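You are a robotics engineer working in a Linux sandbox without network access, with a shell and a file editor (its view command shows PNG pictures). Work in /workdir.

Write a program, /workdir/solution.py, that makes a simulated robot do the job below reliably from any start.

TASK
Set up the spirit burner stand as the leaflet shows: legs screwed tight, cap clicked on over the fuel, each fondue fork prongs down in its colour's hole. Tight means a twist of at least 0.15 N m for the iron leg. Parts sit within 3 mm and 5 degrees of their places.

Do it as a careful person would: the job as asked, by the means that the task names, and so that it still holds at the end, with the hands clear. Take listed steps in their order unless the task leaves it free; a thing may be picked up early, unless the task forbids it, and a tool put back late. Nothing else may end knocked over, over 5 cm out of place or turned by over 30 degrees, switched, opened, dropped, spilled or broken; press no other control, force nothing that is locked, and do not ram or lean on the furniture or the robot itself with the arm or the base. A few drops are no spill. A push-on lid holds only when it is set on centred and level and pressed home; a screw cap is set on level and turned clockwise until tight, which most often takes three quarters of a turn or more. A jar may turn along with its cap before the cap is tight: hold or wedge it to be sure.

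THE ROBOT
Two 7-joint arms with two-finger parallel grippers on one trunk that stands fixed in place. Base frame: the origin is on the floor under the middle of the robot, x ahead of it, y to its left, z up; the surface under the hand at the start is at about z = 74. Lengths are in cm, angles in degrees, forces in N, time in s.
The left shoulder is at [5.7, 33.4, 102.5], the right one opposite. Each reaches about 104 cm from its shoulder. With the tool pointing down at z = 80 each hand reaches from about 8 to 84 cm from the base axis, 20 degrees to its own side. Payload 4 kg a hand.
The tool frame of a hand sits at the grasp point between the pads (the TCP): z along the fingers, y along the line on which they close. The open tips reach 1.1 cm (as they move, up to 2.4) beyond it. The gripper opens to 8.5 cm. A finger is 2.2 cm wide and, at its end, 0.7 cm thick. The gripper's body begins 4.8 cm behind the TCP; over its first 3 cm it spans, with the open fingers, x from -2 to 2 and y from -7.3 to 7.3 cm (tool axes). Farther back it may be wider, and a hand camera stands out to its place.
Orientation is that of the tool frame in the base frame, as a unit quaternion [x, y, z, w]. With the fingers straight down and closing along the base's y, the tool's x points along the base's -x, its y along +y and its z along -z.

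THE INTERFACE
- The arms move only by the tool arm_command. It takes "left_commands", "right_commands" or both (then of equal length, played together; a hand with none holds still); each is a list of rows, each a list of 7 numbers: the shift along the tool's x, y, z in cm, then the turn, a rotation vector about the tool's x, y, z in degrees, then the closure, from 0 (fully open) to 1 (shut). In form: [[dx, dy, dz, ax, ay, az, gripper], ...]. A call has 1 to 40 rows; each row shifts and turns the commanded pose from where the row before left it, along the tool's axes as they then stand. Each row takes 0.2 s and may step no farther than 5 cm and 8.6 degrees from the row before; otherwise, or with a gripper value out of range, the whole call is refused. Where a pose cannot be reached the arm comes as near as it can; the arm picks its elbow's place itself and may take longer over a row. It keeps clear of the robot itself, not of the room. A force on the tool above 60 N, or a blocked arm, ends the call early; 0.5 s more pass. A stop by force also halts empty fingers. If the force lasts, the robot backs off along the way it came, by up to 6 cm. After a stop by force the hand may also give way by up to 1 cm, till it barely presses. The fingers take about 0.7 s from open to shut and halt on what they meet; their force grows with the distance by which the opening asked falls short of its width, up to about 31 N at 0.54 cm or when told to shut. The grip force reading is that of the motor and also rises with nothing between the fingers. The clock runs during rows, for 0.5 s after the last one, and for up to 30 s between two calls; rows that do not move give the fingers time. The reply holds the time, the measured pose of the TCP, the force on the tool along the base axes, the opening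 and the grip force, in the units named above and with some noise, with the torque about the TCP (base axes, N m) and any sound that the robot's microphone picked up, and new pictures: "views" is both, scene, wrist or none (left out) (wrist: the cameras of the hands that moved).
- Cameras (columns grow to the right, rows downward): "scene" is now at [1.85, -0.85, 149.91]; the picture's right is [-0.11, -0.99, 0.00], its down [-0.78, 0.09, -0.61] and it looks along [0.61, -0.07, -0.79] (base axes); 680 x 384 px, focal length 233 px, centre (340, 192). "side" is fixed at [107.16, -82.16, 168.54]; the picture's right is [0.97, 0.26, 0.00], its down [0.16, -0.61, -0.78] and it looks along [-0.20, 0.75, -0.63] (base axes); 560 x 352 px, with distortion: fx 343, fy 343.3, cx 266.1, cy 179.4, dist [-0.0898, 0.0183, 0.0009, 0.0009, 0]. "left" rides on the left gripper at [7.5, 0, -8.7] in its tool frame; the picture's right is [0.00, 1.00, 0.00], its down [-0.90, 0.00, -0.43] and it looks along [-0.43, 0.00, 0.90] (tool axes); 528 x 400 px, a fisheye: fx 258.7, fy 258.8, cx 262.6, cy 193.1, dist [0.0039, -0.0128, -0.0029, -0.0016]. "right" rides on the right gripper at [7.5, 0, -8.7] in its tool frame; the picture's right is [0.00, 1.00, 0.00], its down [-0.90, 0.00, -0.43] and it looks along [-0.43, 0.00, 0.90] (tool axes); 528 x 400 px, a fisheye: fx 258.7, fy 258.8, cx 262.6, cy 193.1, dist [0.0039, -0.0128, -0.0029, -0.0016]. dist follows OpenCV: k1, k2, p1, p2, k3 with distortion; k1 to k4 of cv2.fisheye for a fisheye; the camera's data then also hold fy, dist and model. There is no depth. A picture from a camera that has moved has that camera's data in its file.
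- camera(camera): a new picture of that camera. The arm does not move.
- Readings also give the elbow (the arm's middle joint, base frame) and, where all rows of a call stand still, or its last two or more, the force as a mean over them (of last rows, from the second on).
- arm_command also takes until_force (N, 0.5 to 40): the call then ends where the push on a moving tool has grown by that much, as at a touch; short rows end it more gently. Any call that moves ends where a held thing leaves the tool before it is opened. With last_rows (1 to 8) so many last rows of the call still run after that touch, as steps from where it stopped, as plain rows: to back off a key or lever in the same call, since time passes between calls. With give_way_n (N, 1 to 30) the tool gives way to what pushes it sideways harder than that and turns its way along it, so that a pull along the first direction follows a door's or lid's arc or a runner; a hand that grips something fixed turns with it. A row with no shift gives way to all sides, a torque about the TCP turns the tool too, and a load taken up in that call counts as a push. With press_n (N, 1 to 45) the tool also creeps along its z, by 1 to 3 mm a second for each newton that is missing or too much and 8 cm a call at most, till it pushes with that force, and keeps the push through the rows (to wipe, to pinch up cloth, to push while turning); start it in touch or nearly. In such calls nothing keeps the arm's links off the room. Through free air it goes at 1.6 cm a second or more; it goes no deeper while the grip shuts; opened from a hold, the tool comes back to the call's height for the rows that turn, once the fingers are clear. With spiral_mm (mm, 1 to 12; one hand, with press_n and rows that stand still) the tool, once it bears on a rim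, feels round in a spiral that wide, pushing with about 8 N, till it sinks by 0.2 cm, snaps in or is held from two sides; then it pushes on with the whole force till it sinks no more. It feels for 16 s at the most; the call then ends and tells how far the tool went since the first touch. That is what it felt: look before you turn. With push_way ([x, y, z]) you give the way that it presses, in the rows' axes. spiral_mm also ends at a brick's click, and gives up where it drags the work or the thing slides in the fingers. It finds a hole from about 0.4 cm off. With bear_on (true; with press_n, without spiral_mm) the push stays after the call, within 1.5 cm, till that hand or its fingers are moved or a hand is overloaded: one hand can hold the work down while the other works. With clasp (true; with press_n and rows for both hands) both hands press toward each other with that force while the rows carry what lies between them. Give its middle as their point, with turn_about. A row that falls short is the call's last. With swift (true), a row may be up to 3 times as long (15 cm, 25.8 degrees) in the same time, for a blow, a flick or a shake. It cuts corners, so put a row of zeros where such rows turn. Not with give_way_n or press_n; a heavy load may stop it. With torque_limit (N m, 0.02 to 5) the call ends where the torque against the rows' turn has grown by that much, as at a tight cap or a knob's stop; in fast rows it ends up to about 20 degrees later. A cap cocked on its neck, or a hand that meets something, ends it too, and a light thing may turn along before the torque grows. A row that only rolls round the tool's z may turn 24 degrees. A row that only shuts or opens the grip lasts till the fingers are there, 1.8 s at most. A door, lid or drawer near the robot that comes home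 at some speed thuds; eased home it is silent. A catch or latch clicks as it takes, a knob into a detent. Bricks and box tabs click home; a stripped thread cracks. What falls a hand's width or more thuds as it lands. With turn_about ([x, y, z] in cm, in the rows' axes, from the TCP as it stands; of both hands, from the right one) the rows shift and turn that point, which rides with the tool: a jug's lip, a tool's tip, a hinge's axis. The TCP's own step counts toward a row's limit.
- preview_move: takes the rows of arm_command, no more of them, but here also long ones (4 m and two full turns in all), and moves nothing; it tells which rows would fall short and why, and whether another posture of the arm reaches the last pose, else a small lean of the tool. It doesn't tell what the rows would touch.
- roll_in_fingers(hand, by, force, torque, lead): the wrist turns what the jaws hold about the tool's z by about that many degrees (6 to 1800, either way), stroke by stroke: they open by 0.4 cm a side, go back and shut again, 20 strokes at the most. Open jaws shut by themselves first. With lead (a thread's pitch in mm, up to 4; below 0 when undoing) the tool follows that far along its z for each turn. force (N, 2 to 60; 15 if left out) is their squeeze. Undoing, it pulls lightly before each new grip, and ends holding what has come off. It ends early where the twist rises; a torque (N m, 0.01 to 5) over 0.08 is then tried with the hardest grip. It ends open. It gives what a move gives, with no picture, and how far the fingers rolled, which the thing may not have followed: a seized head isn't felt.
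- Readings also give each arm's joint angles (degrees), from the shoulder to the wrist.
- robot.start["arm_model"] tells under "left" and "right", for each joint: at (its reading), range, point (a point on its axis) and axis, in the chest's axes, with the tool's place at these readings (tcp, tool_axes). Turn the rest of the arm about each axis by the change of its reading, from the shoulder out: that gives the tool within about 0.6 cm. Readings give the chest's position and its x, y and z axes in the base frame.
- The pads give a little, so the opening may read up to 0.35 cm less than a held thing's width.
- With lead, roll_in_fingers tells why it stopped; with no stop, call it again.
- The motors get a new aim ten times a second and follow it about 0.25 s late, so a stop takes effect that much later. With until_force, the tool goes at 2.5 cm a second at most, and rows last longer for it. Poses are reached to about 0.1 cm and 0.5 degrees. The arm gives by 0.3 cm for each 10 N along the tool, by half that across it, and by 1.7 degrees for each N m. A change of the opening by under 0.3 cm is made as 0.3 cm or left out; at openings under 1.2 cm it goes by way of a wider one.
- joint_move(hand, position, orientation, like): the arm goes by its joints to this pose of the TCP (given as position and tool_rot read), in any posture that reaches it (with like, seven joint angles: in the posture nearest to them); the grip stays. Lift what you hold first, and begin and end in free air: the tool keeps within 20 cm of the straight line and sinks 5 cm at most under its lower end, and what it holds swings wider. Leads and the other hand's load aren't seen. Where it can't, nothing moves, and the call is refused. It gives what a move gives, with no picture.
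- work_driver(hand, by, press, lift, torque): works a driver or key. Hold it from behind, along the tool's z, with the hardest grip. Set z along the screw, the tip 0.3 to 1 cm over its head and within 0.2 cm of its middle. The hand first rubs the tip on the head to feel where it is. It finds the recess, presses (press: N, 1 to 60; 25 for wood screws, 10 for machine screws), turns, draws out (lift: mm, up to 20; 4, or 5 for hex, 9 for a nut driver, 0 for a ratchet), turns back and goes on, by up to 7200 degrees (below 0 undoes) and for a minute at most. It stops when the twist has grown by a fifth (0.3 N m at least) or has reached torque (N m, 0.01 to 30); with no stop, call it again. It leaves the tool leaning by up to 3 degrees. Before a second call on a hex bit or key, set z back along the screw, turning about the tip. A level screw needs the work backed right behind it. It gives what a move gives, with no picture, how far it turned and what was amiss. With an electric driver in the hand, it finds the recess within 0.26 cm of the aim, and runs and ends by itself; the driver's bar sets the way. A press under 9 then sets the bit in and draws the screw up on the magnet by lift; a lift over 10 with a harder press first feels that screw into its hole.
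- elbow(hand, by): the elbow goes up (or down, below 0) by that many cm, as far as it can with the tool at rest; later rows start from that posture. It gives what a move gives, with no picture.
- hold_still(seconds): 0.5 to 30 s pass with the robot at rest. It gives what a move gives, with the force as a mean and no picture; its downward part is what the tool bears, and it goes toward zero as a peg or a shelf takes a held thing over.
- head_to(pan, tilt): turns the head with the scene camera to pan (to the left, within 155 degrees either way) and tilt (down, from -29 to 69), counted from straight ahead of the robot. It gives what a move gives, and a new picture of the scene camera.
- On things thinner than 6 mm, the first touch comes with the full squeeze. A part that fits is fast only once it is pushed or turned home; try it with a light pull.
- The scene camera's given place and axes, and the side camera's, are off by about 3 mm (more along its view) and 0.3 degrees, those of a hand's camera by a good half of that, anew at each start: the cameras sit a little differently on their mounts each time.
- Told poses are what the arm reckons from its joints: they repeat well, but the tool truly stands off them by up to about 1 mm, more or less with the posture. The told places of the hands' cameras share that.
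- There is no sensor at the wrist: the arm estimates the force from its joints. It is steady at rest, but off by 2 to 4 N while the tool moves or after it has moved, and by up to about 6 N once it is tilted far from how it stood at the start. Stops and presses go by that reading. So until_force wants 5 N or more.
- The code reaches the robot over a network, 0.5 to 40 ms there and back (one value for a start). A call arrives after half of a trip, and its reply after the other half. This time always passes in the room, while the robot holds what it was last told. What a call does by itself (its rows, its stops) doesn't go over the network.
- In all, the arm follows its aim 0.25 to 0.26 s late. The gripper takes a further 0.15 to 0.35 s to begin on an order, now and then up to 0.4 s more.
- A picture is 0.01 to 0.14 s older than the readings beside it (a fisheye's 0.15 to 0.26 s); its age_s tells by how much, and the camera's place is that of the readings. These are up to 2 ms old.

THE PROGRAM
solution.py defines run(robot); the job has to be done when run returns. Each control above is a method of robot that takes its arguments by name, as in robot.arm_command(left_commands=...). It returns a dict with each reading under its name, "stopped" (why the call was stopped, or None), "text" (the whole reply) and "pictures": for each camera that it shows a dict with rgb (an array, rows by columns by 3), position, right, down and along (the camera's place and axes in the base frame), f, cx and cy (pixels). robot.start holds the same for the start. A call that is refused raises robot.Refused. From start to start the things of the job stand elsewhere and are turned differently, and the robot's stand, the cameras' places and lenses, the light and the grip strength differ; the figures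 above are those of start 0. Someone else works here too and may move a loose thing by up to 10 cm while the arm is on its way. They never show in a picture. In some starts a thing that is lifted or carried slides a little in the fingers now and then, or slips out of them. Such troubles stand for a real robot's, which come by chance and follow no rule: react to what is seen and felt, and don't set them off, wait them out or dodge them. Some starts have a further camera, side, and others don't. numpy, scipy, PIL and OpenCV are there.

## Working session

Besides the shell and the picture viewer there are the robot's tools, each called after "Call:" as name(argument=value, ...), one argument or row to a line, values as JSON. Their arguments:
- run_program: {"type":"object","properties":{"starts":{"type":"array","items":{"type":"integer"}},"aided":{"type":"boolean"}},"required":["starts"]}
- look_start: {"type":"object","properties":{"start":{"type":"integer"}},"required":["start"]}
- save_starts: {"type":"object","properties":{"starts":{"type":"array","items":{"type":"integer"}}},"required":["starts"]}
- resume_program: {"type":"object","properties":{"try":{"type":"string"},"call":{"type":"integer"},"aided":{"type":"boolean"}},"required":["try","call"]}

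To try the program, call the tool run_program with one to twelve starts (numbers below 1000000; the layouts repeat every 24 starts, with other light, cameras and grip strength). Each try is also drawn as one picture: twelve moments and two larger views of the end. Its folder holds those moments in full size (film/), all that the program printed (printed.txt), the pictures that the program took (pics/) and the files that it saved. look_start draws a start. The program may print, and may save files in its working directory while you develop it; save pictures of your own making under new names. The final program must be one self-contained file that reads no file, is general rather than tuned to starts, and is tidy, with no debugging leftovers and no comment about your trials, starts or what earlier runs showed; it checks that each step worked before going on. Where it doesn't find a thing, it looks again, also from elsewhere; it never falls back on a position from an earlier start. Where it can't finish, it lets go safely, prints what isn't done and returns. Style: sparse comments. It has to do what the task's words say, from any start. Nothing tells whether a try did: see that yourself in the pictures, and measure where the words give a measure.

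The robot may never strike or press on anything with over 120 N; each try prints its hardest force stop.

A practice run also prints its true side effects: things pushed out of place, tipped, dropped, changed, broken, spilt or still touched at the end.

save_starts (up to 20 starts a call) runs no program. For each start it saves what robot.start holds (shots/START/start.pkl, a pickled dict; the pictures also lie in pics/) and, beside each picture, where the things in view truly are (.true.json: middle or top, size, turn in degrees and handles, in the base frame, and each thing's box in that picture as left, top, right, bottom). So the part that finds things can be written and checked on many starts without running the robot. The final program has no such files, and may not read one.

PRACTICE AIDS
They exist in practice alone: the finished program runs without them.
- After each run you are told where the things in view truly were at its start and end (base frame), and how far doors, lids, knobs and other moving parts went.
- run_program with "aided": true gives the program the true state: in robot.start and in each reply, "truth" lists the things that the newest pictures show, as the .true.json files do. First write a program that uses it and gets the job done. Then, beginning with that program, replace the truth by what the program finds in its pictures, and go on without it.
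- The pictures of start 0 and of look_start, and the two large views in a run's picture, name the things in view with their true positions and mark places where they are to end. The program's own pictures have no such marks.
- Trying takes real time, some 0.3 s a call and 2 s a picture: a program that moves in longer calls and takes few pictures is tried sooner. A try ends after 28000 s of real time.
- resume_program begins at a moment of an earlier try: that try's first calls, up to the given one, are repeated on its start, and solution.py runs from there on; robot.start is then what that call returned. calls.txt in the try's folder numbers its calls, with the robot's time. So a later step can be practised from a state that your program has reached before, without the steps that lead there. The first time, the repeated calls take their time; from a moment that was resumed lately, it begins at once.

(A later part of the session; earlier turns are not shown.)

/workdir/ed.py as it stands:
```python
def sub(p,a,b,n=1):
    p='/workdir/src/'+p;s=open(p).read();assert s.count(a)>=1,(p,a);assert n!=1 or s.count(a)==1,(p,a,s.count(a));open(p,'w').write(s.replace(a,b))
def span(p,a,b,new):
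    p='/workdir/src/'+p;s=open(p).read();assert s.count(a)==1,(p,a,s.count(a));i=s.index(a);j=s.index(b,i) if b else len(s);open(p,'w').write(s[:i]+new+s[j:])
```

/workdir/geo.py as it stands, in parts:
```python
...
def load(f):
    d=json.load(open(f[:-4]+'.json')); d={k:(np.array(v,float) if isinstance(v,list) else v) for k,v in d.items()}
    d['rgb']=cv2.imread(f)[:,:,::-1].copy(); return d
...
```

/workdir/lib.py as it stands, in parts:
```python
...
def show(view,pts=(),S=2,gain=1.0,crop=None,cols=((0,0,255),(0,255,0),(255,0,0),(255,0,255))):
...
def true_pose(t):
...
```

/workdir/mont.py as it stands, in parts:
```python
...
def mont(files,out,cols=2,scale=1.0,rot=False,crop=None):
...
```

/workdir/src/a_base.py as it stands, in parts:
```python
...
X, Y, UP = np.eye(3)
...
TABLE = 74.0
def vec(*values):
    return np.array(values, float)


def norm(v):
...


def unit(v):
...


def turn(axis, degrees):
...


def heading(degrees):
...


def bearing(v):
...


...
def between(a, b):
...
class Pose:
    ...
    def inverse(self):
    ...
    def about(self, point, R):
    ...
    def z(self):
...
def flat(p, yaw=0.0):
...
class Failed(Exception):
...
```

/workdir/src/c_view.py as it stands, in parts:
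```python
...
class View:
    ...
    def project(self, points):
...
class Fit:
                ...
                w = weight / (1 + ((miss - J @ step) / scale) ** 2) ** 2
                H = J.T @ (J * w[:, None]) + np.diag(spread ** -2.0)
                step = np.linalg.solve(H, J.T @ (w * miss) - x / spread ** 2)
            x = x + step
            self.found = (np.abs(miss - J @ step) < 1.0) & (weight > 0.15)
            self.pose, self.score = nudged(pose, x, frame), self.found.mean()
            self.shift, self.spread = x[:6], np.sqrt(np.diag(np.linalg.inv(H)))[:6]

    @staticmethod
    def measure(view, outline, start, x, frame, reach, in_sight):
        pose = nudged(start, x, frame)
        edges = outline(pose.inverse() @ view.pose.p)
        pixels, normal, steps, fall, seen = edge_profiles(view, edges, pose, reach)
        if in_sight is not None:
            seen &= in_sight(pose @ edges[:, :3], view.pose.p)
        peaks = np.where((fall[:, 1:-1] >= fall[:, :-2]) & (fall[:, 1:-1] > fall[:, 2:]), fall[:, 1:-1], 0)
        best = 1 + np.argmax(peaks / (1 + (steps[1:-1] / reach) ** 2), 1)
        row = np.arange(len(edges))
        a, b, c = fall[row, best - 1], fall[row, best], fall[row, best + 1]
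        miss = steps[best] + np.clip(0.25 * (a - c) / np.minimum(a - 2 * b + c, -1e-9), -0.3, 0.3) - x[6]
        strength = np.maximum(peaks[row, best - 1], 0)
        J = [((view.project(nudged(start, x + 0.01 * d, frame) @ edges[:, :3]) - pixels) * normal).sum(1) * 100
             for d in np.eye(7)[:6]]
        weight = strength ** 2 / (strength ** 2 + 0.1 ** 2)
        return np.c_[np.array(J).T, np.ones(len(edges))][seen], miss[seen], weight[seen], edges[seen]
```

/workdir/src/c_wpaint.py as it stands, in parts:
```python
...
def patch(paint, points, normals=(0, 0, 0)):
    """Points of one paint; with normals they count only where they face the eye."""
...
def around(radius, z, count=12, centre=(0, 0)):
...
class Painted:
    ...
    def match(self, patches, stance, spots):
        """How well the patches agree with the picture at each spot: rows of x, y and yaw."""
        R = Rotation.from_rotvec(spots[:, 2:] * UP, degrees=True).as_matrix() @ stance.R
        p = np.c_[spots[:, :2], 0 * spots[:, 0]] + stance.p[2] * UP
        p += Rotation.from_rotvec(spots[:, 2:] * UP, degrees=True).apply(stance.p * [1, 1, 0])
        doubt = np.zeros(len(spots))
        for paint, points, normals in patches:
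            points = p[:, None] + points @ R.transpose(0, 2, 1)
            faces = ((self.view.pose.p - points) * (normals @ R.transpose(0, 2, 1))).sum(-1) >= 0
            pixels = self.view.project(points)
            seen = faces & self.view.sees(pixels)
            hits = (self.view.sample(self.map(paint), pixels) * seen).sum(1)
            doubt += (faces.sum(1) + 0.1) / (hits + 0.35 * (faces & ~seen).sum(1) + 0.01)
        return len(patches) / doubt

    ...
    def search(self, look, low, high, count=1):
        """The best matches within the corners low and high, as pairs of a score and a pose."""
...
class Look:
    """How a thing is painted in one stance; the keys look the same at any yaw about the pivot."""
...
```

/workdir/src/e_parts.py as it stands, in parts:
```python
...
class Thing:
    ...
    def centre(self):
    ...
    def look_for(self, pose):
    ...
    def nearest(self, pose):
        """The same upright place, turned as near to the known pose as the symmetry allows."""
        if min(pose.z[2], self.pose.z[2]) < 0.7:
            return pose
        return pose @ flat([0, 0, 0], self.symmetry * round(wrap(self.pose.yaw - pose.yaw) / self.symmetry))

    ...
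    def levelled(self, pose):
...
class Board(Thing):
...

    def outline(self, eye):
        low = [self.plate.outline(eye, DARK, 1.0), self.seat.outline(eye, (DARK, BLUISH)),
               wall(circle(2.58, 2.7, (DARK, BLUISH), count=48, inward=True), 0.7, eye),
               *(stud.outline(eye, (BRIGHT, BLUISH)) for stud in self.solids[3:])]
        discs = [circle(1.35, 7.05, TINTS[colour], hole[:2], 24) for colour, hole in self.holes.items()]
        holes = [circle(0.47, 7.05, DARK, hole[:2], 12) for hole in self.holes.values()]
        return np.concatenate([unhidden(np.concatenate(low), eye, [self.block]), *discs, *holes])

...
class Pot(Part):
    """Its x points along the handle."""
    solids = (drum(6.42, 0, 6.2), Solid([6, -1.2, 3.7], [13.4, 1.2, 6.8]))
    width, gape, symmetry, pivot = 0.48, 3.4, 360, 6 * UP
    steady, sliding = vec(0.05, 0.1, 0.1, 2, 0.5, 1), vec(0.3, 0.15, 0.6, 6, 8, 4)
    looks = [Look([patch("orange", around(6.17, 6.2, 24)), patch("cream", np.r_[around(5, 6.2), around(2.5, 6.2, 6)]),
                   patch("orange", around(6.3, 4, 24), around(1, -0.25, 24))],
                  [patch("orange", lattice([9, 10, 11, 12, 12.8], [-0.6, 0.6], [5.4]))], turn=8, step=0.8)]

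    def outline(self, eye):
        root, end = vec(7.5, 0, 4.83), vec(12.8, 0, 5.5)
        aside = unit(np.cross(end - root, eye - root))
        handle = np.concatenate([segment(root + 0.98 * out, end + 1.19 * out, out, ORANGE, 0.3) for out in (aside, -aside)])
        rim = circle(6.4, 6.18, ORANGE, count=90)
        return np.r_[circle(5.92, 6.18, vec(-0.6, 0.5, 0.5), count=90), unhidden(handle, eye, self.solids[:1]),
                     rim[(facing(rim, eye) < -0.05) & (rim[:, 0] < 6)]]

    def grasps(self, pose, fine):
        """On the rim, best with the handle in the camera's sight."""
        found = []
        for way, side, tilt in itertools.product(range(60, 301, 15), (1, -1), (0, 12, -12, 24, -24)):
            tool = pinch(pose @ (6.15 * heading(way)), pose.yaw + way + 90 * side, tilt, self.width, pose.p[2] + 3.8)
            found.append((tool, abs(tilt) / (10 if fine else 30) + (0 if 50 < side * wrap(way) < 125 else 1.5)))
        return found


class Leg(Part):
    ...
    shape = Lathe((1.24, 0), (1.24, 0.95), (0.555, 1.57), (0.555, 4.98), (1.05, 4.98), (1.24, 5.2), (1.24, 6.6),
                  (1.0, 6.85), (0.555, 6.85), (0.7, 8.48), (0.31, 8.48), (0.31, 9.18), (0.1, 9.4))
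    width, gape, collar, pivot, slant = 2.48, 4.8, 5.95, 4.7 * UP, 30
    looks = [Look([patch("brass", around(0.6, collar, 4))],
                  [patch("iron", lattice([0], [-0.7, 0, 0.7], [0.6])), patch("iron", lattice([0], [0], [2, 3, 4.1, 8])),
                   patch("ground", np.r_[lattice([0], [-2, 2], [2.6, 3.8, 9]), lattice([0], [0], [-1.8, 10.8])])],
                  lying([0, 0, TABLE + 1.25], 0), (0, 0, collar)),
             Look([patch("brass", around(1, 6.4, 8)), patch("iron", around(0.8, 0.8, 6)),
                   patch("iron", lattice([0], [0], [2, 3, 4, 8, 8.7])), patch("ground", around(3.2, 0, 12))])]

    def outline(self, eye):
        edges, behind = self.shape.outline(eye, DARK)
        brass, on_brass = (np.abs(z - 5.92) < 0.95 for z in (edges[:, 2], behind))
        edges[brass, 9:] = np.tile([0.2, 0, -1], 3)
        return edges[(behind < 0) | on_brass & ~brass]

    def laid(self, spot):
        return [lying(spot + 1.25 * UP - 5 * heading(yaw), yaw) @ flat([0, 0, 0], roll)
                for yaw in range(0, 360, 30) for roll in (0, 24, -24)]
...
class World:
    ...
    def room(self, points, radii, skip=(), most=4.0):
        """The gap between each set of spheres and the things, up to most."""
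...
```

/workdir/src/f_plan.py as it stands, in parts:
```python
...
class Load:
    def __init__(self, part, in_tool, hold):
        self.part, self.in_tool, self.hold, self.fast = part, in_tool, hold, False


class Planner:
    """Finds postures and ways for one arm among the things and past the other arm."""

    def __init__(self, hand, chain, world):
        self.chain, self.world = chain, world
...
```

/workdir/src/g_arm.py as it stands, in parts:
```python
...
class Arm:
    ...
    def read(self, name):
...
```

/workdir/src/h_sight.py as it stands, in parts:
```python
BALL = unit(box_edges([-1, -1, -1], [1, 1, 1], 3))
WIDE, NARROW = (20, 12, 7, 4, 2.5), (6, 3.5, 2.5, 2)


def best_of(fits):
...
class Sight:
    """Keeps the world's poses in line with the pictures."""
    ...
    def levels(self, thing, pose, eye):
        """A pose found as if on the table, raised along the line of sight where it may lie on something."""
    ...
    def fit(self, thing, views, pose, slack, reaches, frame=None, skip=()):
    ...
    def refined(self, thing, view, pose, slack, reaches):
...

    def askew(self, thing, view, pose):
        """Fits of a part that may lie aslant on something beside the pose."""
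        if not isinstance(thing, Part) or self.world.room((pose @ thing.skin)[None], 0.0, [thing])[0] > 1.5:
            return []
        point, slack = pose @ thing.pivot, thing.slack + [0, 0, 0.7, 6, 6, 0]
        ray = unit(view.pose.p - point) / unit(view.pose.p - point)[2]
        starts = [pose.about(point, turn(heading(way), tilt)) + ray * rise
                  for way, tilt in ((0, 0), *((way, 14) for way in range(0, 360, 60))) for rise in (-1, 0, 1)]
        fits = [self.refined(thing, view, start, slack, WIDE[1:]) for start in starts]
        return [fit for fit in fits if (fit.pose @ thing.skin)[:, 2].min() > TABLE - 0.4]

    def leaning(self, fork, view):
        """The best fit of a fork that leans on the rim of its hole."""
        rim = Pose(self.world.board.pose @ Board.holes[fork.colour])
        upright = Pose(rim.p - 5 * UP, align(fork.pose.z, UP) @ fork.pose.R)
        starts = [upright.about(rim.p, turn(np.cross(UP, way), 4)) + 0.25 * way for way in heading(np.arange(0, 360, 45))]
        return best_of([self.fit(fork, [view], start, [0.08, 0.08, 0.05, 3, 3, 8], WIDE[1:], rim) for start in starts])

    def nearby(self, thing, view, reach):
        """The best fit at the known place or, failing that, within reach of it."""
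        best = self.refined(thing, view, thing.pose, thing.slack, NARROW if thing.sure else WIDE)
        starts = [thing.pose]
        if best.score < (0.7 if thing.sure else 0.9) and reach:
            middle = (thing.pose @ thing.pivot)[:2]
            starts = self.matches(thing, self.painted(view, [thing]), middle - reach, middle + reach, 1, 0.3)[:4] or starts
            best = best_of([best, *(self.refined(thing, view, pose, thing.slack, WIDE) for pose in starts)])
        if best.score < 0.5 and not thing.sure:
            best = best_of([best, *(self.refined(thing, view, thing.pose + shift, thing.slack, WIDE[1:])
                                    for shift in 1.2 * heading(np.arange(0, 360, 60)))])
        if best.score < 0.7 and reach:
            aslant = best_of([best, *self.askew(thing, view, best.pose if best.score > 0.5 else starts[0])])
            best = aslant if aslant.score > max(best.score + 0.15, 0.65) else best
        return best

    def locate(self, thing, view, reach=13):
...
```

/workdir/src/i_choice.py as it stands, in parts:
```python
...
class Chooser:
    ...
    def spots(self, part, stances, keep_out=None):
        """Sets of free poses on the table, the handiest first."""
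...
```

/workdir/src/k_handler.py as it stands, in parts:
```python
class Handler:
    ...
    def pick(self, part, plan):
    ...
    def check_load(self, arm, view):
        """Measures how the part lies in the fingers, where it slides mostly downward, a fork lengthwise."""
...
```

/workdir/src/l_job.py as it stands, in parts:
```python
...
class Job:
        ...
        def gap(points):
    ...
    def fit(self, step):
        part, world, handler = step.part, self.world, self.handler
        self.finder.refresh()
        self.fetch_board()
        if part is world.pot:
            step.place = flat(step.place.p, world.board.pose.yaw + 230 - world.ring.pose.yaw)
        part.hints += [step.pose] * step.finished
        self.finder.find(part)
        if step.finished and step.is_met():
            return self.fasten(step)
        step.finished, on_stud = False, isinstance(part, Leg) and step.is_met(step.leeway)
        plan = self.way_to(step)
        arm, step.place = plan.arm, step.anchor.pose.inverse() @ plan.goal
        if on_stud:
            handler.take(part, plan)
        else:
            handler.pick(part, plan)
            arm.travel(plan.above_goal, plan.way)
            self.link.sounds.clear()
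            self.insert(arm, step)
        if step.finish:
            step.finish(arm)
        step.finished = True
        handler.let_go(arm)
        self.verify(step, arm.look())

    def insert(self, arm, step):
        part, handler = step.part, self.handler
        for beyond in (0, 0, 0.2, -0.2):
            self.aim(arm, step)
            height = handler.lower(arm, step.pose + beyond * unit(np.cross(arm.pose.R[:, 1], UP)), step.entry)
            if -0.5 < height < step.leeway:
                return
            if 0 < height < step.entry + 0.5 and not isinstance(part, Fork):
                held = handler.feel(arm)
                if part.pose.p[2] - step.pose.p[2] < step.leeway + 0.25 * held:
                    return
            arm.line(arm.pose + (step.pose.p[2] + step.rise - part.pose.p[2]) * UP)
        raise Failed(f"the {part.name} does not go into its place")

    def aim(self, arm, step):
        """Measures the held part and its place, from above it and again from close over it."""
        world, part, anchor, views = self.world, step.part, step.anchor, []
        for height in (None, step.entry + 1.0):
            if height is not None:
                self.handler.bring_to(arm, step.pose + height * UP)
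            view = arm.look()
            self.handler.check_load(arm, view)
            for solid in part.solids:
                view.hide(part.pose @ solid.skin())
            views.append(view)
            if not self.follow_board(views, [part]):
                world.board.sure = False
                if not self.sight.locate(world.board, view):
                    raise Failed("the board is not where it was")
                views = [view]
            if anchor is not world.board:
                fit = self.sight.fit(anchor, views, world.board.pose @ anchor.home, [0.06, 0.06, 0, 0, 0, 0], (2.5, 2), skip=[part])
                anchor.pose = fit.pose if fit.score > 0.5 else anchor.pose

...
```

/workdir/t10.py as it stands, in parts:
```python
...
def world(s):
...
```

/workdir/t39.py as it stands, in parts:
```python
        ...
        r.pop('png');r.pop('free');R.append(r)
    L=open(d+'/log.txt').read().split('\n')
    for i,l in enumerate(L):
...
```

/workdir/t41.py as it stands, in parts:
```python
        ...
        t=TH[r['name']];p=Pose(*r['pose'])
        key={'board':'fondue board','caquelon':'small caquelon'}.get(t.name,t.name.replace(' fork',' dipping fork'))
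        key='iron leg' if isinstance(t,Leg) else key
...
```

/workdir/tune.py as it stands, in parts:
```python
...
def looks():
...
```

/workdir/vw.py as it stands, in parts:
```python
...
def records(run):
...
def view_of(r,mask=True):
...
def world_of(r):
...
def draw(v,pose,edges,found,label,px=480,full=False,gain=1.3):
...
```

View /workdir/v/a.png

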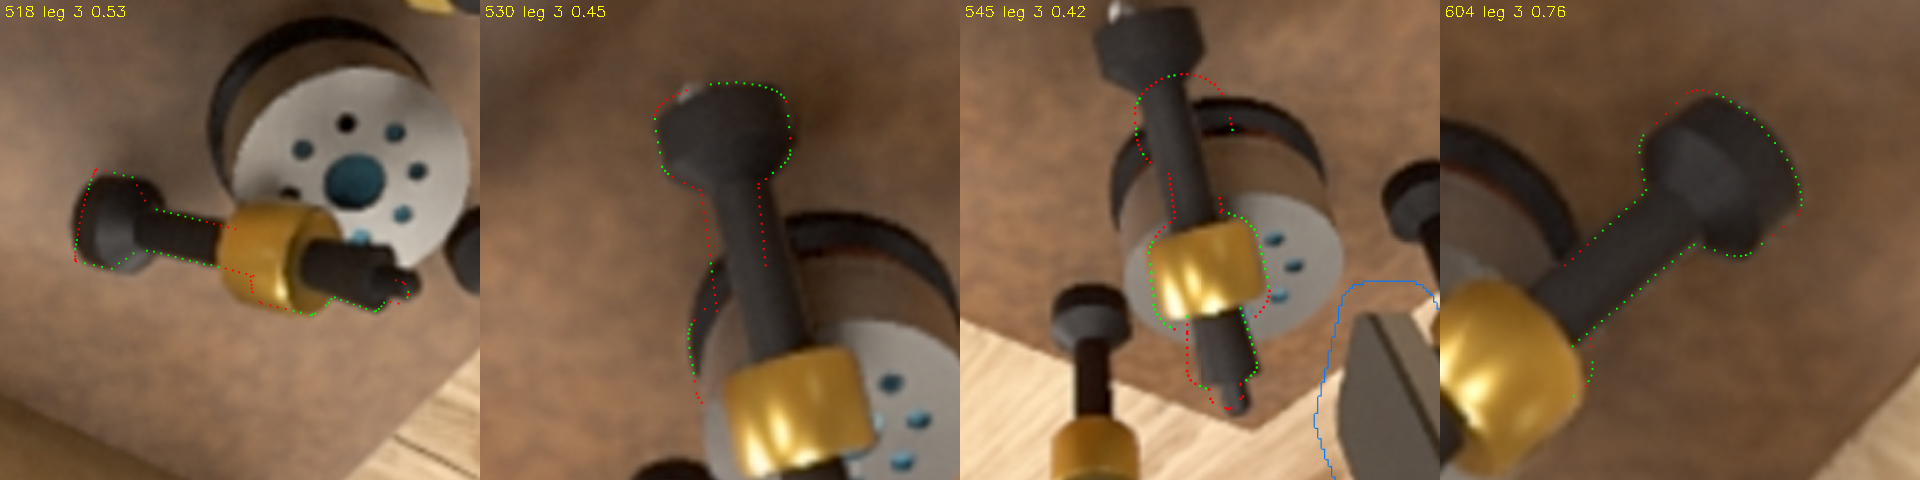

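```bash
cd /workdir && cp -r src /tmp/src_028 && cat > /tmp/e.py <<'E'
from ed import *
sub('c_wpaint.py','''        p += Rotation.from_rotvec(spots[:, 2:] * UP, degrees=True).apply(stance.p * [1, 1, 0])
        doubt = np.zeros(len(spots))
''','''        p += Rotation.from_rotvec(spots[:, 2:] * UP, degrees=True).apply(stance.p * [1, 1, 0])
        return self.agreement(patches, p, R)

    def agreement(self, patches, p, R):
        doubt = np.zeros(len(p))
''')
sub('e_parts.py','''    def outline(self, eye):
        edges, behind = self.shape''','''    glint = Look([patch("brass", np.r_[around(1, 0), around(0.5, 0, 6)])], stance=flat([0, 0, TABLE + 4]), step=0.4)

    def outline(self, eye):
        edges, behind = self.shape''')
sub('e_parts.py','''around(3.2, 0, 12))])]

    glint''','''around(3.2, 0, 12))])]
    glint''')
sub('e_parts.py','''        if min(pose.z[2], self.pose.z[2]) < 0.7:
            return pose
''','''        if pose.z[2] < 0.7:
            return Pose(pose.p, turn(UP, bearing(pose.z)) @ turn(Y, between(pose.z, UP)))
        if self.pose.z[2] < 0.7:
            return pose
''')
sub('e_parts.py','''        """The same upright place, turned as near to the known pose as the symmetry allows."""''','''        """The same place, unrolled if it lies, else turned as near to the known pose as the symmetry allows."""''')
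sub('e_parts.py','0.48, 3.4, 360','0.55, 3.4, 360')
span('h_sight.py','    def askew(','    def leaning(','''    def askew(self, part, view, pose):
        """Poses in which a part may lie aslant on something beside this one."""
        if self.world.room((pose @ part.skin)[None], 0.0, [part])[0] > 1.5:
            return []
        point = pose @ part.pivot
        ray = (view.pose.p - point) / (view.pose.p - point)[2]
        return [pose.about(point, turn(heading(way), tilt)) + ray * rise
                for way, tilt in ((0, 0), *((way, 14) for way in range(0, 360, 60))) for rise in (-1, 0, 1)]

    def tumbled(self, leg, view, reach):
        """Poses in which a leg may lean on something, going by the brass and iron that show."""
        painted = self.painted(view, [leg, *(thing for thing in self.world.things if not isinstance(thing, Leg))])
        look, middle, eye, found = Leg.looks[0], leg.centre[:2], view.pose.p, []
        for _, spot in painted.search(Leg.glint, middle - reach, middle + reach):
            ray = unit(spot.p - eye)
            level = unit(np.cross(ray, UP + 0.01))
            sides = np.array([turn(ray, degrees) @ level for degrees in range(0, 360, 6)])
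            for slope, height in itertools.product(heading(np.arange(-60, 61, 12)), TABLE + np.arange(1.5, 9)):
                axes = slope[0] * np.cross(ray, sides) + slope[1] * ray
                R = np.stack([np.cross(sides, axes), sides, axes], -1)
                feet = eye + ray * (height - eye[2]) / ray[2] - Leg.collar * axes
                score = painted.agreement(look.keys + look.patches, feet, R)
                found.append((score.max(), Pose(feet[np.argmax(score)], R[np.argmax(score)])))
        return [pose for score, pose in sorted(found, key=lambda match: -match[0])[:20] if score > 0.4]

    def lying_on(self, part, view, best, start, reach):
        """The fit of a part that rests aslant on something, if that is plainly better than the best level one."""
        starts = self.askew(part, view, start) + (self.tumbled(part, view, reach) if isinstance(part, Leg) else [])
        fits = [self.refined(part, view, pose, part.slack + [0, 0, 0.7, 6, 6, 0], WIDE[1:]) for pose in starts]
        aslant = best_of([best, *(fit for fit in fits if (fit.pose @ part.skin)[:, 2].min() > TABLE - 0.4)])
        return aslant if aslant.score > max(best.score + 0.15, 0.65) else best

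    def flattened(self, part, view, best):
        """The level fit in place of a slanting one, unless it is plainly worse."""
        pose, eye = part.levelled(part.nearest(best.pose)), view.pose.p
        if between(pose.z, best.pose.z) < 0.5:
            return best
        point, height = pose @ part.pivot, (part.look_for(pose).stance @ part.pivot)[2]
        pose = pose + (eye - point) * (height - point[2]) / (eye - point)[2]
        level = best_of([self.refined(part, view, start, part.slack, WIDE[1:]) for start in self.levels(part, pose, eye)])
        return level if level.score > best.score - 0.12 else best

''')
sub('h_sight.py','''        if best.score < 0.7 and reach:
            aslant = best_of([best, *self.askew(thing, view, best.pose if best.score > 0.5 else starts[0])])
            best = aslant if aslant.score > max(best.score + 0.15, 0.65) else best
        return best
''','''        if not reach or not isinstance(thing, Part):
            return best
        if best.score < 0.7:
            best = self.lying_on(thing, view, best, best.pose if best.score > 0.5 else starts[0], reach)
        return self.flattened(thing, view, best)
''')
sub('f_plan.py','''        self.part, self.in_tool, self.hold, self.fast = part, in_tool, hold, False
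''','''        self.part, self.in_tool, self.hold, self.fast = part, in_tool, hold, False
        self.gripped = in_tool

    @property
    def slide(self):
        return norm(self.in_tool @ self.part.pivot - self.gripped @ self.part.pivot)
''')
sub('l_job.py','''            handler.pick(part, plan)
''','''            handler.pick(part, plan)
            self.check_hold(arm.load)
''')
sub('l_job.py','''            self.handler.check_load(arm, view)
''','''            self.handler.check_load(arm, view)
            self.check_hold(arm.load)
''')
sub('l_job.py','''    def insert(self, arm, step):''','''    def check_hold(self, load):
        if isinstance(load.part, Leg) and load.slide > 1.1:
            raise Failed(f"the {load.part.name} has slid too far to be screwed in")

    def insert(self, arm, step):''')
E
PYTHONPATH=. python /tmp/e.py && cat lib.py && cat > t43.py <<'E'
from vw import *
import time
R=[r for r in records('028_start8') if r['n']>500 and r['kind']=='locate' and r['name']=='leg 3']
ims=[]
for r in R:
    w,t=world_of(r);v=view_of(r);t.pose=flat([50.9,1.4,76.5]);t.sure=False
    for l in w.legs[:2]+[w.cup,w.tin,w.cap]: l.home=l.pose
    s=Sight(w);t0=time.time();f=s.nearby(t,v,13)
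    print(r['n'],f'{f.score:.2f}/{f.count}',(f.pose@t.pivot).round(2),round(between(f.pose.z,UP)),round(bearing(f.pose.z)),f'{time.time()-t0:.1f}s')
E
python t43.py
```

```text
import glob,pickle,json,time,sys,os
for _f in sorted(glob.glob('/workdir/src/[a-y]_*.py')): exec(compile(open(_f).read(),_f,'exec'))
np.set_printoptions(precision=3,suppress=True,linewidth=170)
from mont import mont
from tr import truth
def start(s): return pickle.load(open(f'/workdir/shots/{s}/start.pkl','rb'))
def loadpic(f):
    d=json.load(open(f[:-4]+'.json')); d={k:(np.array(v,float) if isinstance(v,list) else v) for k,v in d.items()}
    d['rgb']=cv2.imread(f)[:,:,::-1].copy(); return d
def show(view,pts=(),S=2,gain=1.0,crop=None,cols=((0,0,255),(0,255,0),(255,0,0),(255,0,255))):
    im=(255*(np.clip(view.rgb,0,255)/255)**(1/gain)).astype(np.uint8)[:,:,::-1]
    im=cv2.resize(im,None,fx=S,fy=S,interpolation=cv2.INTER_CUBIC)
    for k,P in enumerate(pts):
        for u in (view.project(P) if np.shape(P)[-1]==3 else np.array(P)):
            x,y=np.round((u+.5)*S-.5).astype(int)
            if 0<=x<im.shape[1]-1 and 0<=y<im.shape[0]-1: im[y:y+(2 if S>2 else 1),x:x+(2 if S>2 else 1)]=cols[k%4]
    if crop is not None:
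        c,r=crop;x,y=np.clip(np.array(c)-r,0,None).astype(int)*S;im=im[y:y+2*r*S,x:x+2*r*S]
    return im
def true_pose(t):
    c=np.array(t['centre'],float);n=t['name'];yaw=t['yaw']
    if n=='fondue board': return flat(at_height(c,t['foot_top_z'][0]),yaw)@Pose([-3.75,0,0])
    if 'dipping' in n:
        if t['tilt']>45: return lying(c+11*heading(yaw+90),yaw-90)
        return flat(c-11*UP,yaw)
    if n=='iron leg':
        if t['tilt']>45: return lying(c-4.7*heading(yaw),yaw)
        return flat(c-4.7*UP,yaw)
    if n=='fork rest': return flat(at_height(c,74),yaw+90)
    if 'leaflet' in n: return flat(at_height(c,74),yaw-90)@Pose([9.65,0,0])
    p=flat(c-t['size'][2]/2*UP,yaw)
    return p@Pose([-3.45,0,0]) if 'caquelon' in n else p
def fill(w,T):
    legs=iter(w.legs)
    for t in T:
        n=t['name']
        o={'fondue board':w.board,'burner cup':w.cup,'fuel tin':w.tin,'burner cap':w.cap,'pot ring':w.ring,'small caquelon':w.pot,'fork rest':w.rest}.get(n)
        if 'leaflet' in n:o=w.leaflet
        if n=='iron leg':o=next(legs)
        if 'dipping' in n:o=[f for f in w.forks if n.startswith(f.colour)][0]
        if o is not None:o.pose=true_pose(t)
    return w
507 0.34/133 [48.61  1.09 77.25] 90 73 4.0s
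518 0.95/140 [48.21  3.54 79.61] 47 137 3.7s
530 0.90/145 [48.15  3.24 80.46] 40 141 4.0s
535 0.89/131 [48.02  3.57 80.38] 44 139 4.4s
545 0.89/138 [48.07  3.35 80.26] 42 140 4.3s
550 0.29/93 [48.63  2.83 77.25] 90 -74 4.4s
559 0.90/141 [47.9   3.15 80.45] 44 141 3.9s
564 0.88/144 [47.98  3.27 80.2 ] 45 140 3.6s
575 0.39/130 [50.04  1.02 81.2 ] 0 117 3.7s
580 0.32/136 [50.36  1.17 81.2 ] 0 -154 4.1s
588 0.96/138 [47.79  2.91 79.65] 46 143 3.9s
600 0.84/141 [48.01  3.41 80.19] 45 140 4.1s
604 0.32/127 [50.12  1.47 81.2 ] 0 69 4.0s
616 0.88/145 [48.04  3.16 80.22] 43 142 4.2s
620 0.28/145 [53.77  3.9  77.25] 90 135 3.9s
631 0.84/81 [48.    4.96 77.25] 90 123 4.0s
637 0.75/36 [ 53.19 -11.34  75.25] 90 -31 0.4s
649 0.00/0 [50.9  1.4 81.2] 0 0 0.6s
652 0.00/0 [50.9  1.4 81.2] 0 0 0.3s
661 0.92/140 [47.81  3.14 79.98] 46 142 3.7s
```

```bash
cd /workdir && cat >> t43.py <<'E'
    if r['n'] in (507,550,575,580,604,620,631,637):
        T=Pose([0,0,0],turn(UP,140)@turn(Y,45));T=T+(vec(48,3.3,80.2)-T@t.pivot)
        e=t.outline(T.inverse()@v.pose.p)
        ims.append(draw(v,T,e,None,f"{r['n']}",400))
mont(ims,'v/a.png',4)
E
python t43.py | tail -1
```

```text
661 0.92/140 [47.81  3.14 79.98] 46 142 4.2s
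```

View /workdir/v/a.png

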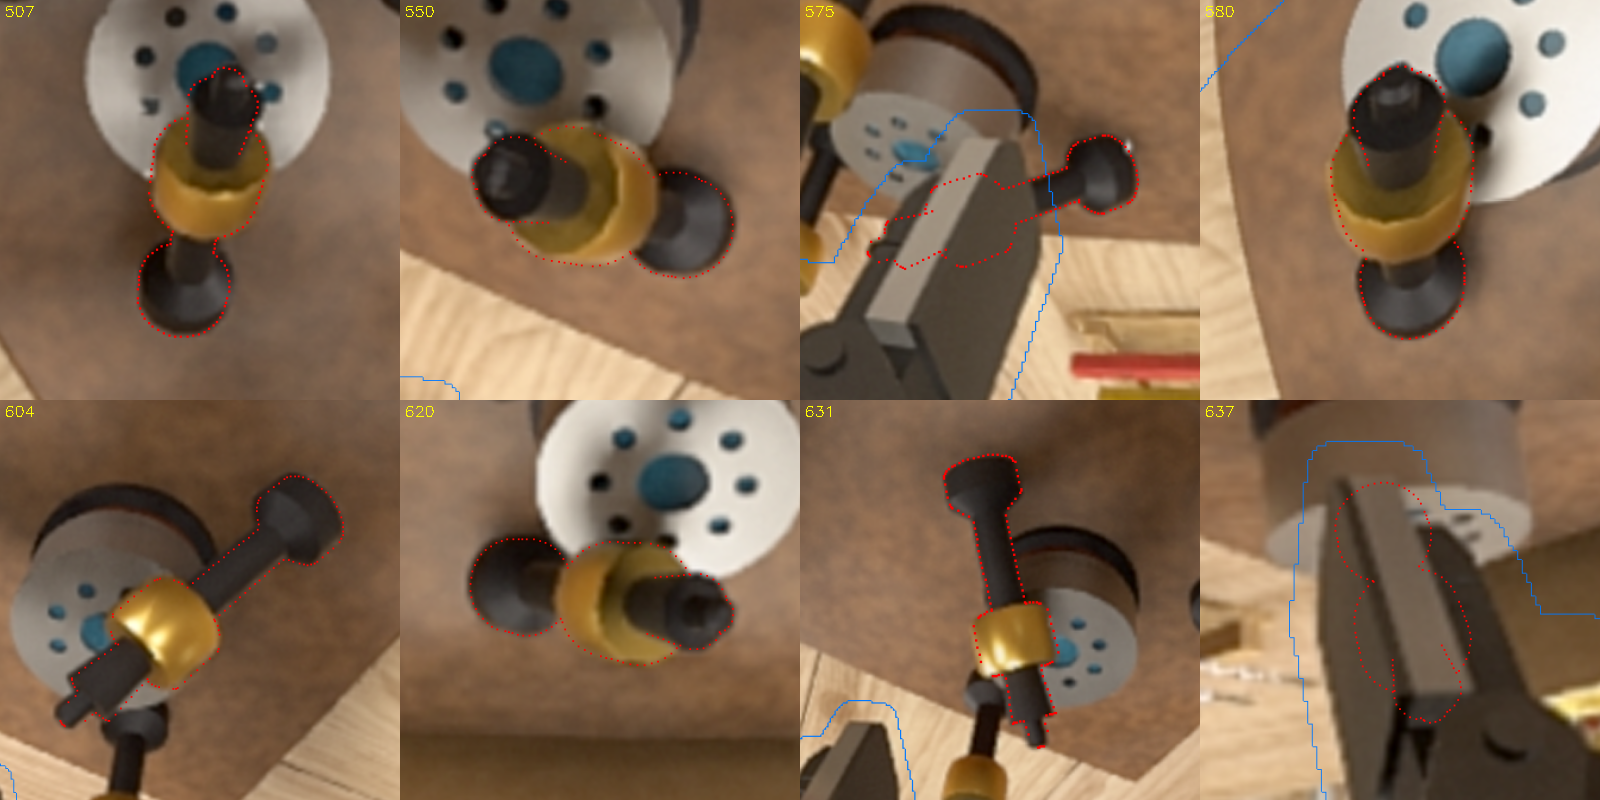

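```bash
cd /workdir && cat > t44.py <<'E'
from vw import *
R=[r for r in records('028_start8') if r['n'] in (604,631,507,580) and r['kind']=='locate' and r['name']=='leg 3']
for r in R:
    w,t=world_of(r);v=view_of(r);t.pose=flat([50.9,1.4,76.5]);t.sure=False
    s=Sight(w)
    T=Pose([0,0,0],turn(UP,140)@turn(Y,45));T=T+(vec(48,3.3,80.2)-T@t.pivot)
    p=s.painted(v,[t,*(x for x in w.things if not isinstance(x,Leg))])
    c=v.project(T@(5.95*UP))
    print(r['n'],[(round(sc,2),(v.project(sp.p)-c).round()) for sc,sp in p.search(Leg.glint,t.centre[:2]-13,t.centre[:2]+13)])
    P=s.tumbled(t,v,13)
    print('  ',[(round(norm(q@t.pivot-T@t.pivot),1),round(between(q.z,T.z))) for q in P[:10]])
E
python t44.py
```

```text
507 [(np.float64(0.97), array([  0., 117.])), (np.float64(0.9), array([-4.,  5.])), (np.float64(0.89), array([ 24., 107.]))]
   [(np.float64(8.1), 150), (np.float64(11.4), 150), (np.float64(9.5), 54), (np.float64(12.3), 150), (np.float64(10.5), 150), (np.float64(10.2), 54), (np.float64(9.8), 150), (np.float64(8.6), 150), (np.float64(9.1), 138), (np.float64(10.9), 54)]
580 [(np.float64(0.99), array([-18., 129.])), (np.float64(0.94), array([ 27., 160.])), (np.float64(0.9), array([ 29., 122.]))]
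   [(np.float64(8.3), 130), (np.float64(10.2), 142), (np.float64(9.3), 130), (np.float64(9.1), 142), (np.float64(7.5), 130), (np.float64(7.5), 142), (np.float64(9.4), 118), (np.float64(8.6), 22), (np.float64(8.2), 142), (np.float64(10.5), 118)]
604 [(np.float64(1.0), array([ 5., -4.])), (np.float64(0.91), array([ 131., -151.])), (np.float64(0.45), array([-110.,  -28.]))]
   [(np.float64(2.5), 24), (np.float64(2.3), 26), (np.float64(1.9), 55), (np.float64(2.0), 24), (np.float64(1.1), 46), (np.float64(3.1), 104), (np.float64(11.2), 165), (np.float64(11.0), 153), (np.float64(2.0), 93), (np.float64(3.0), 46)]
631 [(np.float64(1.0), array([ 1., -5.])), (np.float64(0.97), array([-146.,  -81.])), (np.float64(0.75), array([ -90., -137.]))]
   [(np.float64(2.4), 10), (np.float64(0.9), 7), (np.float64(0.4), 21), (np.float64(2.7), 21), (np.float64(2.9), 33), (np.float64(1.4), 21), (np.float64(2.2), 12), (np.float64(1.6), 33), (np.float64(0.5), 10), (np.float64(1.1), 10)]
```

```bash
cd /workdir && cat > /tmp/e.py <<'E'
from ed import *
sub('h_sight.py','''[leg, *(thing for thing in self.world.things if not isinstance(thing, Leg))])''','''[leg, *(part for part in self.world.parts if isinstance(part, (Round, Ring)))])''')
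sub('h_sight.py','''        aslant = best_of([best, *(fit for fit in fits if (fit.pose @ part.skin)[:, 2].min() > TABLE - 0.4)])
        return aslant if aslant.score > max(best.score + 0.15, 0.65) else best
''','''        fits = [fit for fit in fits if fit.score > 0.65 and fit.matched > 1.2 * best.matched
                and (fit.pose @ part.skin)[:, 2].min() > TABLE - 0.4]
        return max(fits, key=lambda fit: fit.matched, default=best)
''')
sub('h_sight.py','''        return level if level.score > best.score - 0.12 else best''','''        return level if level.matched > 0.86 * best.matched else best''')
sub('h_sight.py','''        if self.world.room((pose @ part.skin)[None], 0.0, [part])[0] > 1.5:
            return []
''','''        if self.gap(part, pose) > 1.5:
            return []
''')
sub('h_sight.py','''    def askew(self''','''    def gap(self, part, pose):
        return self.world.room((pose @ part.skin)[None], 0.0, [part])[0]

    def askew(self''')
sub('h_sight.py','''        if best.score < 0.7:
            best = self.lying_on''','''        if best.score < 0.7 or isinstance(thing, Leg) and self.gap(thing, best.pose) < -0.5:
            best = self.lying_on''')
sub('h_sight.py','''        best = self.refined(thing, view, thing.pose, thing.slack, NARROW if thing.sure else WIDE)
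''','''        slack = thing.slack + ASLANT / 2 * (between(thing.pose.z, thing.levelled(thing.pose).z) > 2)
        best = self.refined(thing, view, thing.pose, slack, NARROW if thing.sure else WIDE)
''')
sub('h_sight.py','part.slack + [0, 0, 0.7, 6, 6, 0]','part.slack + ASLANT')
sub('h_sight.py','''WIDE, NARROW = (20, 12, 7, 4, 2.5), (6, 3.5, 2.5, 2)
''','''WIDE, NARROW = (20, 12, 7, 4, 2.5), (6, 3.5, 2.5, 2)
ASLANT = vec(0, 0, 0.7, 6, 6, 0)
''')
sub('c_view.py','''    @staticmethod
    def measure(''','''    @property
    def matched(self):
        return self.score * self.count

    @staticmethod
    def measure(''')
E
PYTHONPATH=. python /tmp/e.py; python t43.py
cat > t45.py <<'E'
# replay the locates of logged runs with the present code; report differences
from vw import *
n=0
for d in sorted(glob.glob(f'runs/{sys.argv[1]}*')):
    R=[r for r in records(d[5:]) if r['kind']=='locate']
    log=open(d+'/log.txt').read()
    for r in R:
        w,t=world_of(r)
        if not isinstance(t,Part) or isinstance(t,Fork) and t.stands: continue
        P=Pose(*r['pose'])
        tilted=between(P.z,t.levelled(P).z)>1
        if not(tilted or r['score']<.7): continue
        v=view_of(r);t.sure=False;t.pose=P;t0=time.time();f=Sight(w).nearby(t,v,13);n+=1
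        key={'caquelon':'small caquelon'}.get(t.name,t.name.replace(' fork',' dipping fork'));key='iron leg' if isinstance(t,Leg) else key
        def err(p):
            c=p@{Leg:4.7*UP,Fork:11*UP,Pot:vec(3.45,0,3.4)}.get(type(t),t.middle)
            return min([norm(c-x['centre']) for x in r['truth'] or [] if x['name']==key] or [99])
        tl=between(f.pose.z,t.levelled(f.pose).z)
        if tilted or tl>1 or abs(err(P)-err(f.pose))>.4 and f.score>.5:
            print(d[5:],r['n'],t.name,f"was {r['score']:.2f} e{err(P):.1f} t{between(P.z,t.levelled(P).z):.0f} now {f.score:.2f}/{f.count} e{err(f.pose):.1f} t{tl:.0f} {time.time()-t0:.0f}s",flush=True)
print(n)
E
timeout 560 python t45.py 028_start[12] | head -50
```

```text
507 0.34/133 [48.61  1.09 77.25] 90 73 4.5s
518 0.94/140 [48.17  3.49 79.71] 46 138 4.0s
530 0.91/145 [48.16  3.24 80.46] 40 141 4.5s
535 0.89/131 [48.02  3.57 80.38] 44 139 4.5s
545 0.88/139 [48.05  3.36 80.25] 44 140 4.5s
550 0.75/113 [48.05  3.   79.61] 46 143 4.6s
559 0.90/141 [47.9   3.15 80.45] 44 141 4.2s
564 0.88/144 [47.98  3.27 80.2 ] 45 140 4.1s
575 0.39/130 [50.04  1.02 81.2 ] 0 117 4.4s
580 0.32/136 [50.36  1.17 81.2 ] 0 -154 4.7s
588 0.94/141 [47.85  3.01 79.79] 46 142 4.3s
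600 0.82/142 [48.01  3.41 80.19] 45 139 4.7s
604 0.32/127 [50.12  1.47 81.2 ] 0 69 4.5s
616 0.88/145 [48.04  3.17 80.22] 43 142 4.6s
620 0.83/120 [47.93  3.28 80.24] 45 139 4.8s
631 0.85/143 [48.02  3.36 80.21] 44 140 4.6s
637 0.98/87 [39.89  1.95 80.7 ] 0 -148 3.8s
649 0.00/0 [50.9  1.4 81.2] 0 0 0.7s
652 0.00/0 [50.9  1.4 81.2] 0 0 0.4s
661 0.92/140 [47.81  3.14 79.98] 46 142 4.4s
028_start21 34 yellow fork was 0.93 e0.2 t8 now 0.94/153 e0.2 t8 0s
028_start21 643 yellow fork was 0.93 e0.2 t8 now 0.97/153 e0.3 t7 0s
028_start23 33 yellow fork was 0.86 e0.3 t5 now 0.84/153 e0.2 t5 0s
028_start23 726 yellow fork was 0.91 e0.2 t5 now 0.93/153 e0.1 t5 0s
028_start23 734 yellow fork was 0.92 e0.2 t5 now 0.90/153 e0.1 t4 0s
028_start23 742 yellow fork was 0.92 e0.2 t5 now 0.92/153 e0.1 t5 0s
028_start23 750 yellow fork was 0.92 e0.2 t5 now 0.92/153 e0.1 t4 0s
028_start23 758 yellow fork was 0.90 e0.2 t5 now 0.90/153 e0.1 t4 1s
028_start23 766 yellow fork was 0.90 e0.2 t5 now 0.87/153 e0.1 t5 0s
028_start23 774 yellow fork was 0.90 e0.2 t5 now 0.89/153 e0.0 t5 0s
30
```

```bash
cd /workdir && cat > t46.py <<'E'
from vw import *
ims=[]
for run,n in (('028_start21',34),('028_start23',33)):
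    r=[r for r in records(run) if r['n']==n and r['name']=='yellow fork'][0]
    w,t=world_of(r);v=view_of(r);s=Sight(w)
    tr=[x for x in r['truth'] if x['name'].startswith('yellow')][0];print(tr)
    P=Pose(*r['pose']);print(w.rest.pose)
    pose,eye=t.levelled(t.nearest(P)),v.pose.p
    point,height=pose@t.pivot,(t.look_for(pose).stance@t.pivot)[2]
    pose=pose+(eye-point)*(height-point[2])/(eye-point)[2]
    for st in s.levels(t,pose,eye)+[true_pose(tr)]:
        f=s.refined(t,v,st,t.slack,WIDE[1:]);print(st@t.pivot,f.score,f.pose@t.pivot,bearing(f.pose.z))
    ims+=[draw(v,P,r['edges'],r['found'],'askew',640),draw(v,f.pose,f.edges,f.found,'level',640)]
mont(ims,'v/a.png',2)
E
python t46.py
```

```text
{'name': 'yellow dipping fork', 'centre': [68.2, -27.1, 76.1], 'size': [1.1, 1.1, 22.0], 'yaw': -90.0, 'tilt': 90, 'foot_top_z': [75.6, 76.7]}
<lib.Pose object at 0x7f5711c89310>
[ 61.668 -27.019  76.1  ] 0.5686274509803921 [ 61.505 -27.111  76.1  ] 179.75653737979673
[ 61.7 -27.1  76.1] 0.5490196078431373 [ 61.505 -27.111  76.1  ] 179.7560496478263
{'name': 'yellow dipping fork', 'centre': [65.2, -24.9, 76.1], 'size': [1.1, 1.1, 22.0], 'yaw': -84.0, 'tilt': 90, 'foot_top_z': [75.6, 76.7]}
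<lib.Pose object at 0x7f5711c687d0>
[ 58.719 -25.613  76.1  ] 0.6078431372549019 [ 58.668 -25.674  76.1  ] -174.65471250434283
[ 58.736 -25.579  76.1  ] 0.6078431372549019 [ 58.668 -25.674  76.1  ] -174.6536785823156
```

View /workdir/v/a.png

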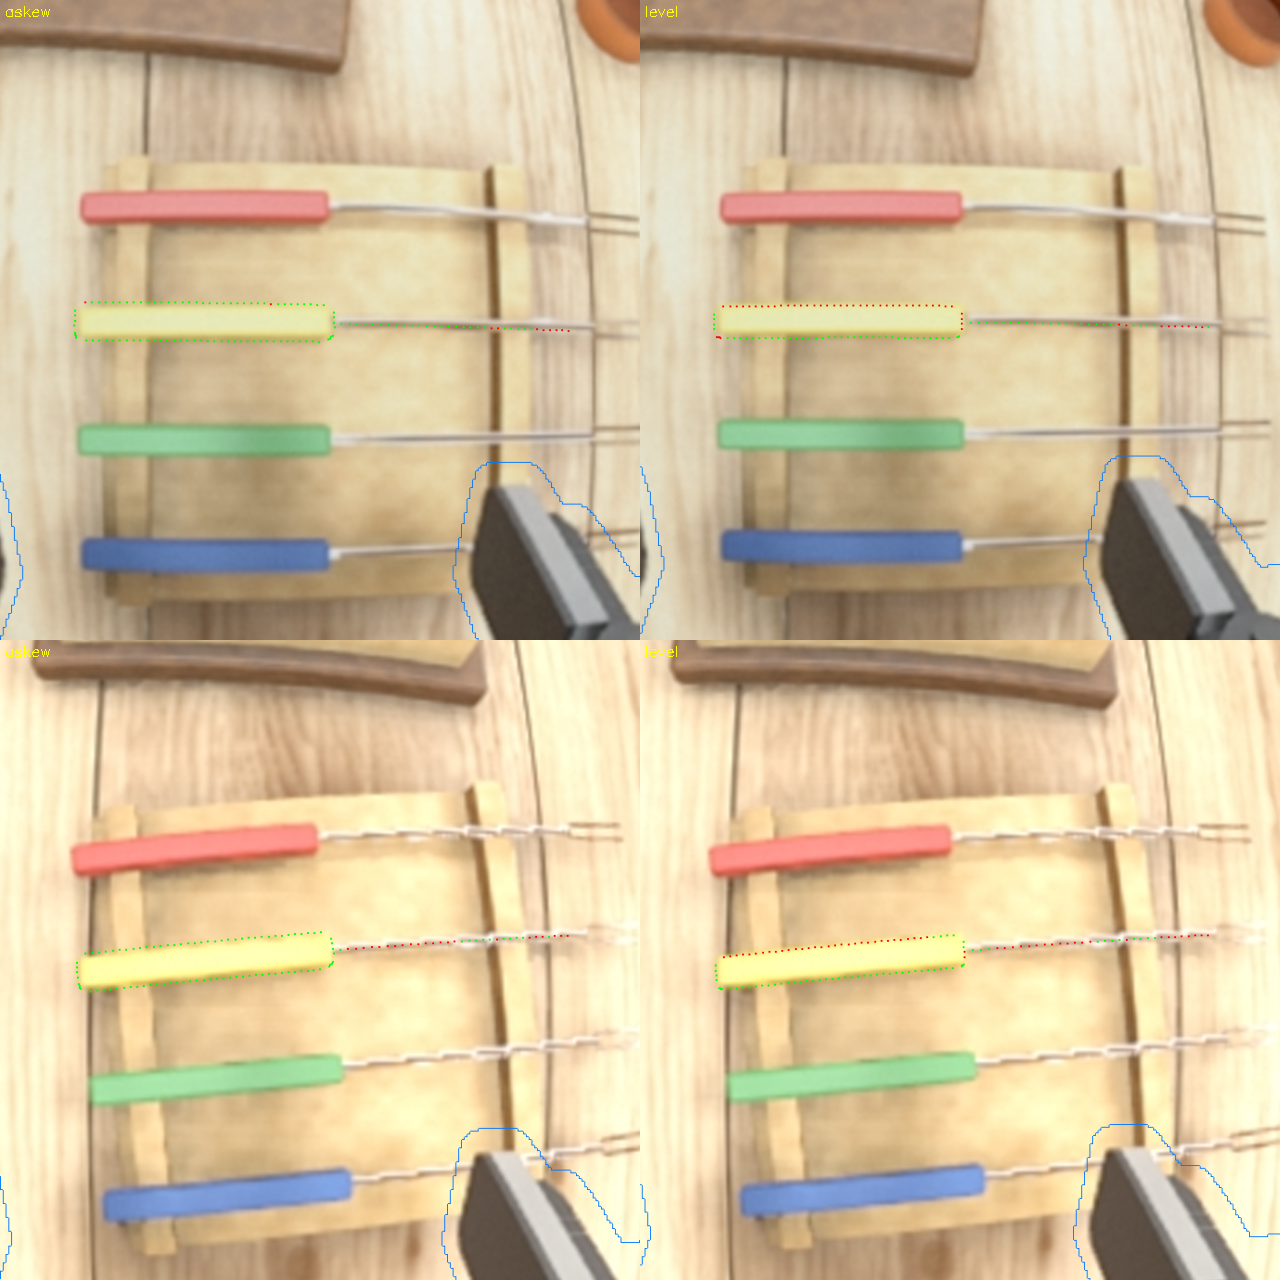

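```bash
cd /workdir && cat > /tmp/e.py <<'E'
from ed import *
sub('c_view.py','''-0.3, 0.3) - x[6]
''','''-0.3, 0.3)
''')
sub('c_view.py','''        return np.c_[np.array(J).T, np.ones(len(edges))][seen], miss[seen], weight[seen], edges[seen]''','''        toned = edges[:, 9:12].any(1)
        return np.c_[np.array(J).T, toned][seen], (miss - x[6] * toned)[seen], weight[seen], edges[seen]''')
E
PYTHONPATH=. python /tmp/e.py; python t46.py | grep -v "^[{<]"
cat > t47.py <<'E'
# level refits of lying forks from the truth: score and error
from vw import *
import collections
out=collections.defaultdict(list)
for d in sorted(glob.glob(f'runs/02[678]_*')):
    for r in records(d[5:]):
        if r['kind']!='locate' or 'fork' not in r['name'] or not r['truth']: continue
        w,t=world_of(r)
        if t.stands: continue
        tr=[x for x in r['truth'] if x['name'].startswith(t.colour)]
        if not tr or abs(tr[0]['tilt']-90)>1: continue
        T=true_pose(tr[0]);P=Pose(*r['pose'])
        if norm(T@t.pivot-P@t.pivot)>1: continue
        v=view_of(r);s=Sight(w)
        f=s.refined(t,v,T+vec(.2,.2,0),t.slack,WIDE)
        out[t.colour].append((f.score,abs((T.inverse()@(f.pose@t.pivot))[1]),abs((T.inverse()@(f.pose@t.pivot))[2]-17.5)))
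for k,v in out.items():
    v=np.array(v);print(k,len(v),np.percentile(v[:,0],[0,2,5,10,50]),np.percentile(v[:,1],[50,95,100]),np.percentile(v[:,2],[50,95,100]))
E
python t47.py; cp src/c_view.py /tmp/c_new.py; cp /tmp/src_028/c_view.py src/c_view.py; python t47.py; cp /tmp/c_new.py src/c_view.py
```

```text
[ 61.668 -27.019  76.1  ] 0.5490196078431373 [ 61.505 -27.112  76.1  ] 179.77108016043127
[ 61.7 -27.1  76.1] 0.5490196078431373 [ 61.505 -27.112  76.1  ] 179.77086006590176
[ 58.719 -25.613  76.1  ] 0.6078431372549019 [ 58.665 -25.682  76.1  ] -174.6308333662499
[ 58.736 -25.579  76.1  ] 0.6078431372549019 [ 58.665 -25.682  76.1  ] -174.6292604356313
red 151 [0.682 0.711 0.757 0.82  0.941] [0.046 0.123 0.195] [0.05  0.215 0.327]
yellow 171 [0.549 0.631 0.7   0.746 0.908] [0.034 0.124 0.257] [0.052 0.205 0.467]
green 161 [0.632 0.735 0.784 0.811 0.907] [0.047 0.122 0.21 ] [0.062 0.192 0.274]
blue 174 [0.701 0.737 0.768 0.803 0.915] [0.042 0.126 0.203] [0.051 0.192 0.864]
red 151 [0.677 0.717 0.75  0.82  0.941] [0.047 0.123 0.195] [0.051 0.214 0.328]
yellow 171 [0.549 0.618 0.684 0.746 0.909] [0.034 0.125 0.258] [0.052 0.206 0.466]
green 161 [0.632 0.757 0.797 0.817 0.904] [0.047 0.122 0.203] [0.063 0.193 0.277]
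blue 174 [0.708 0.745 0.773 0.811 0.918] [0.043 0.126 0.202] [0.051 0.192 0.861]
```

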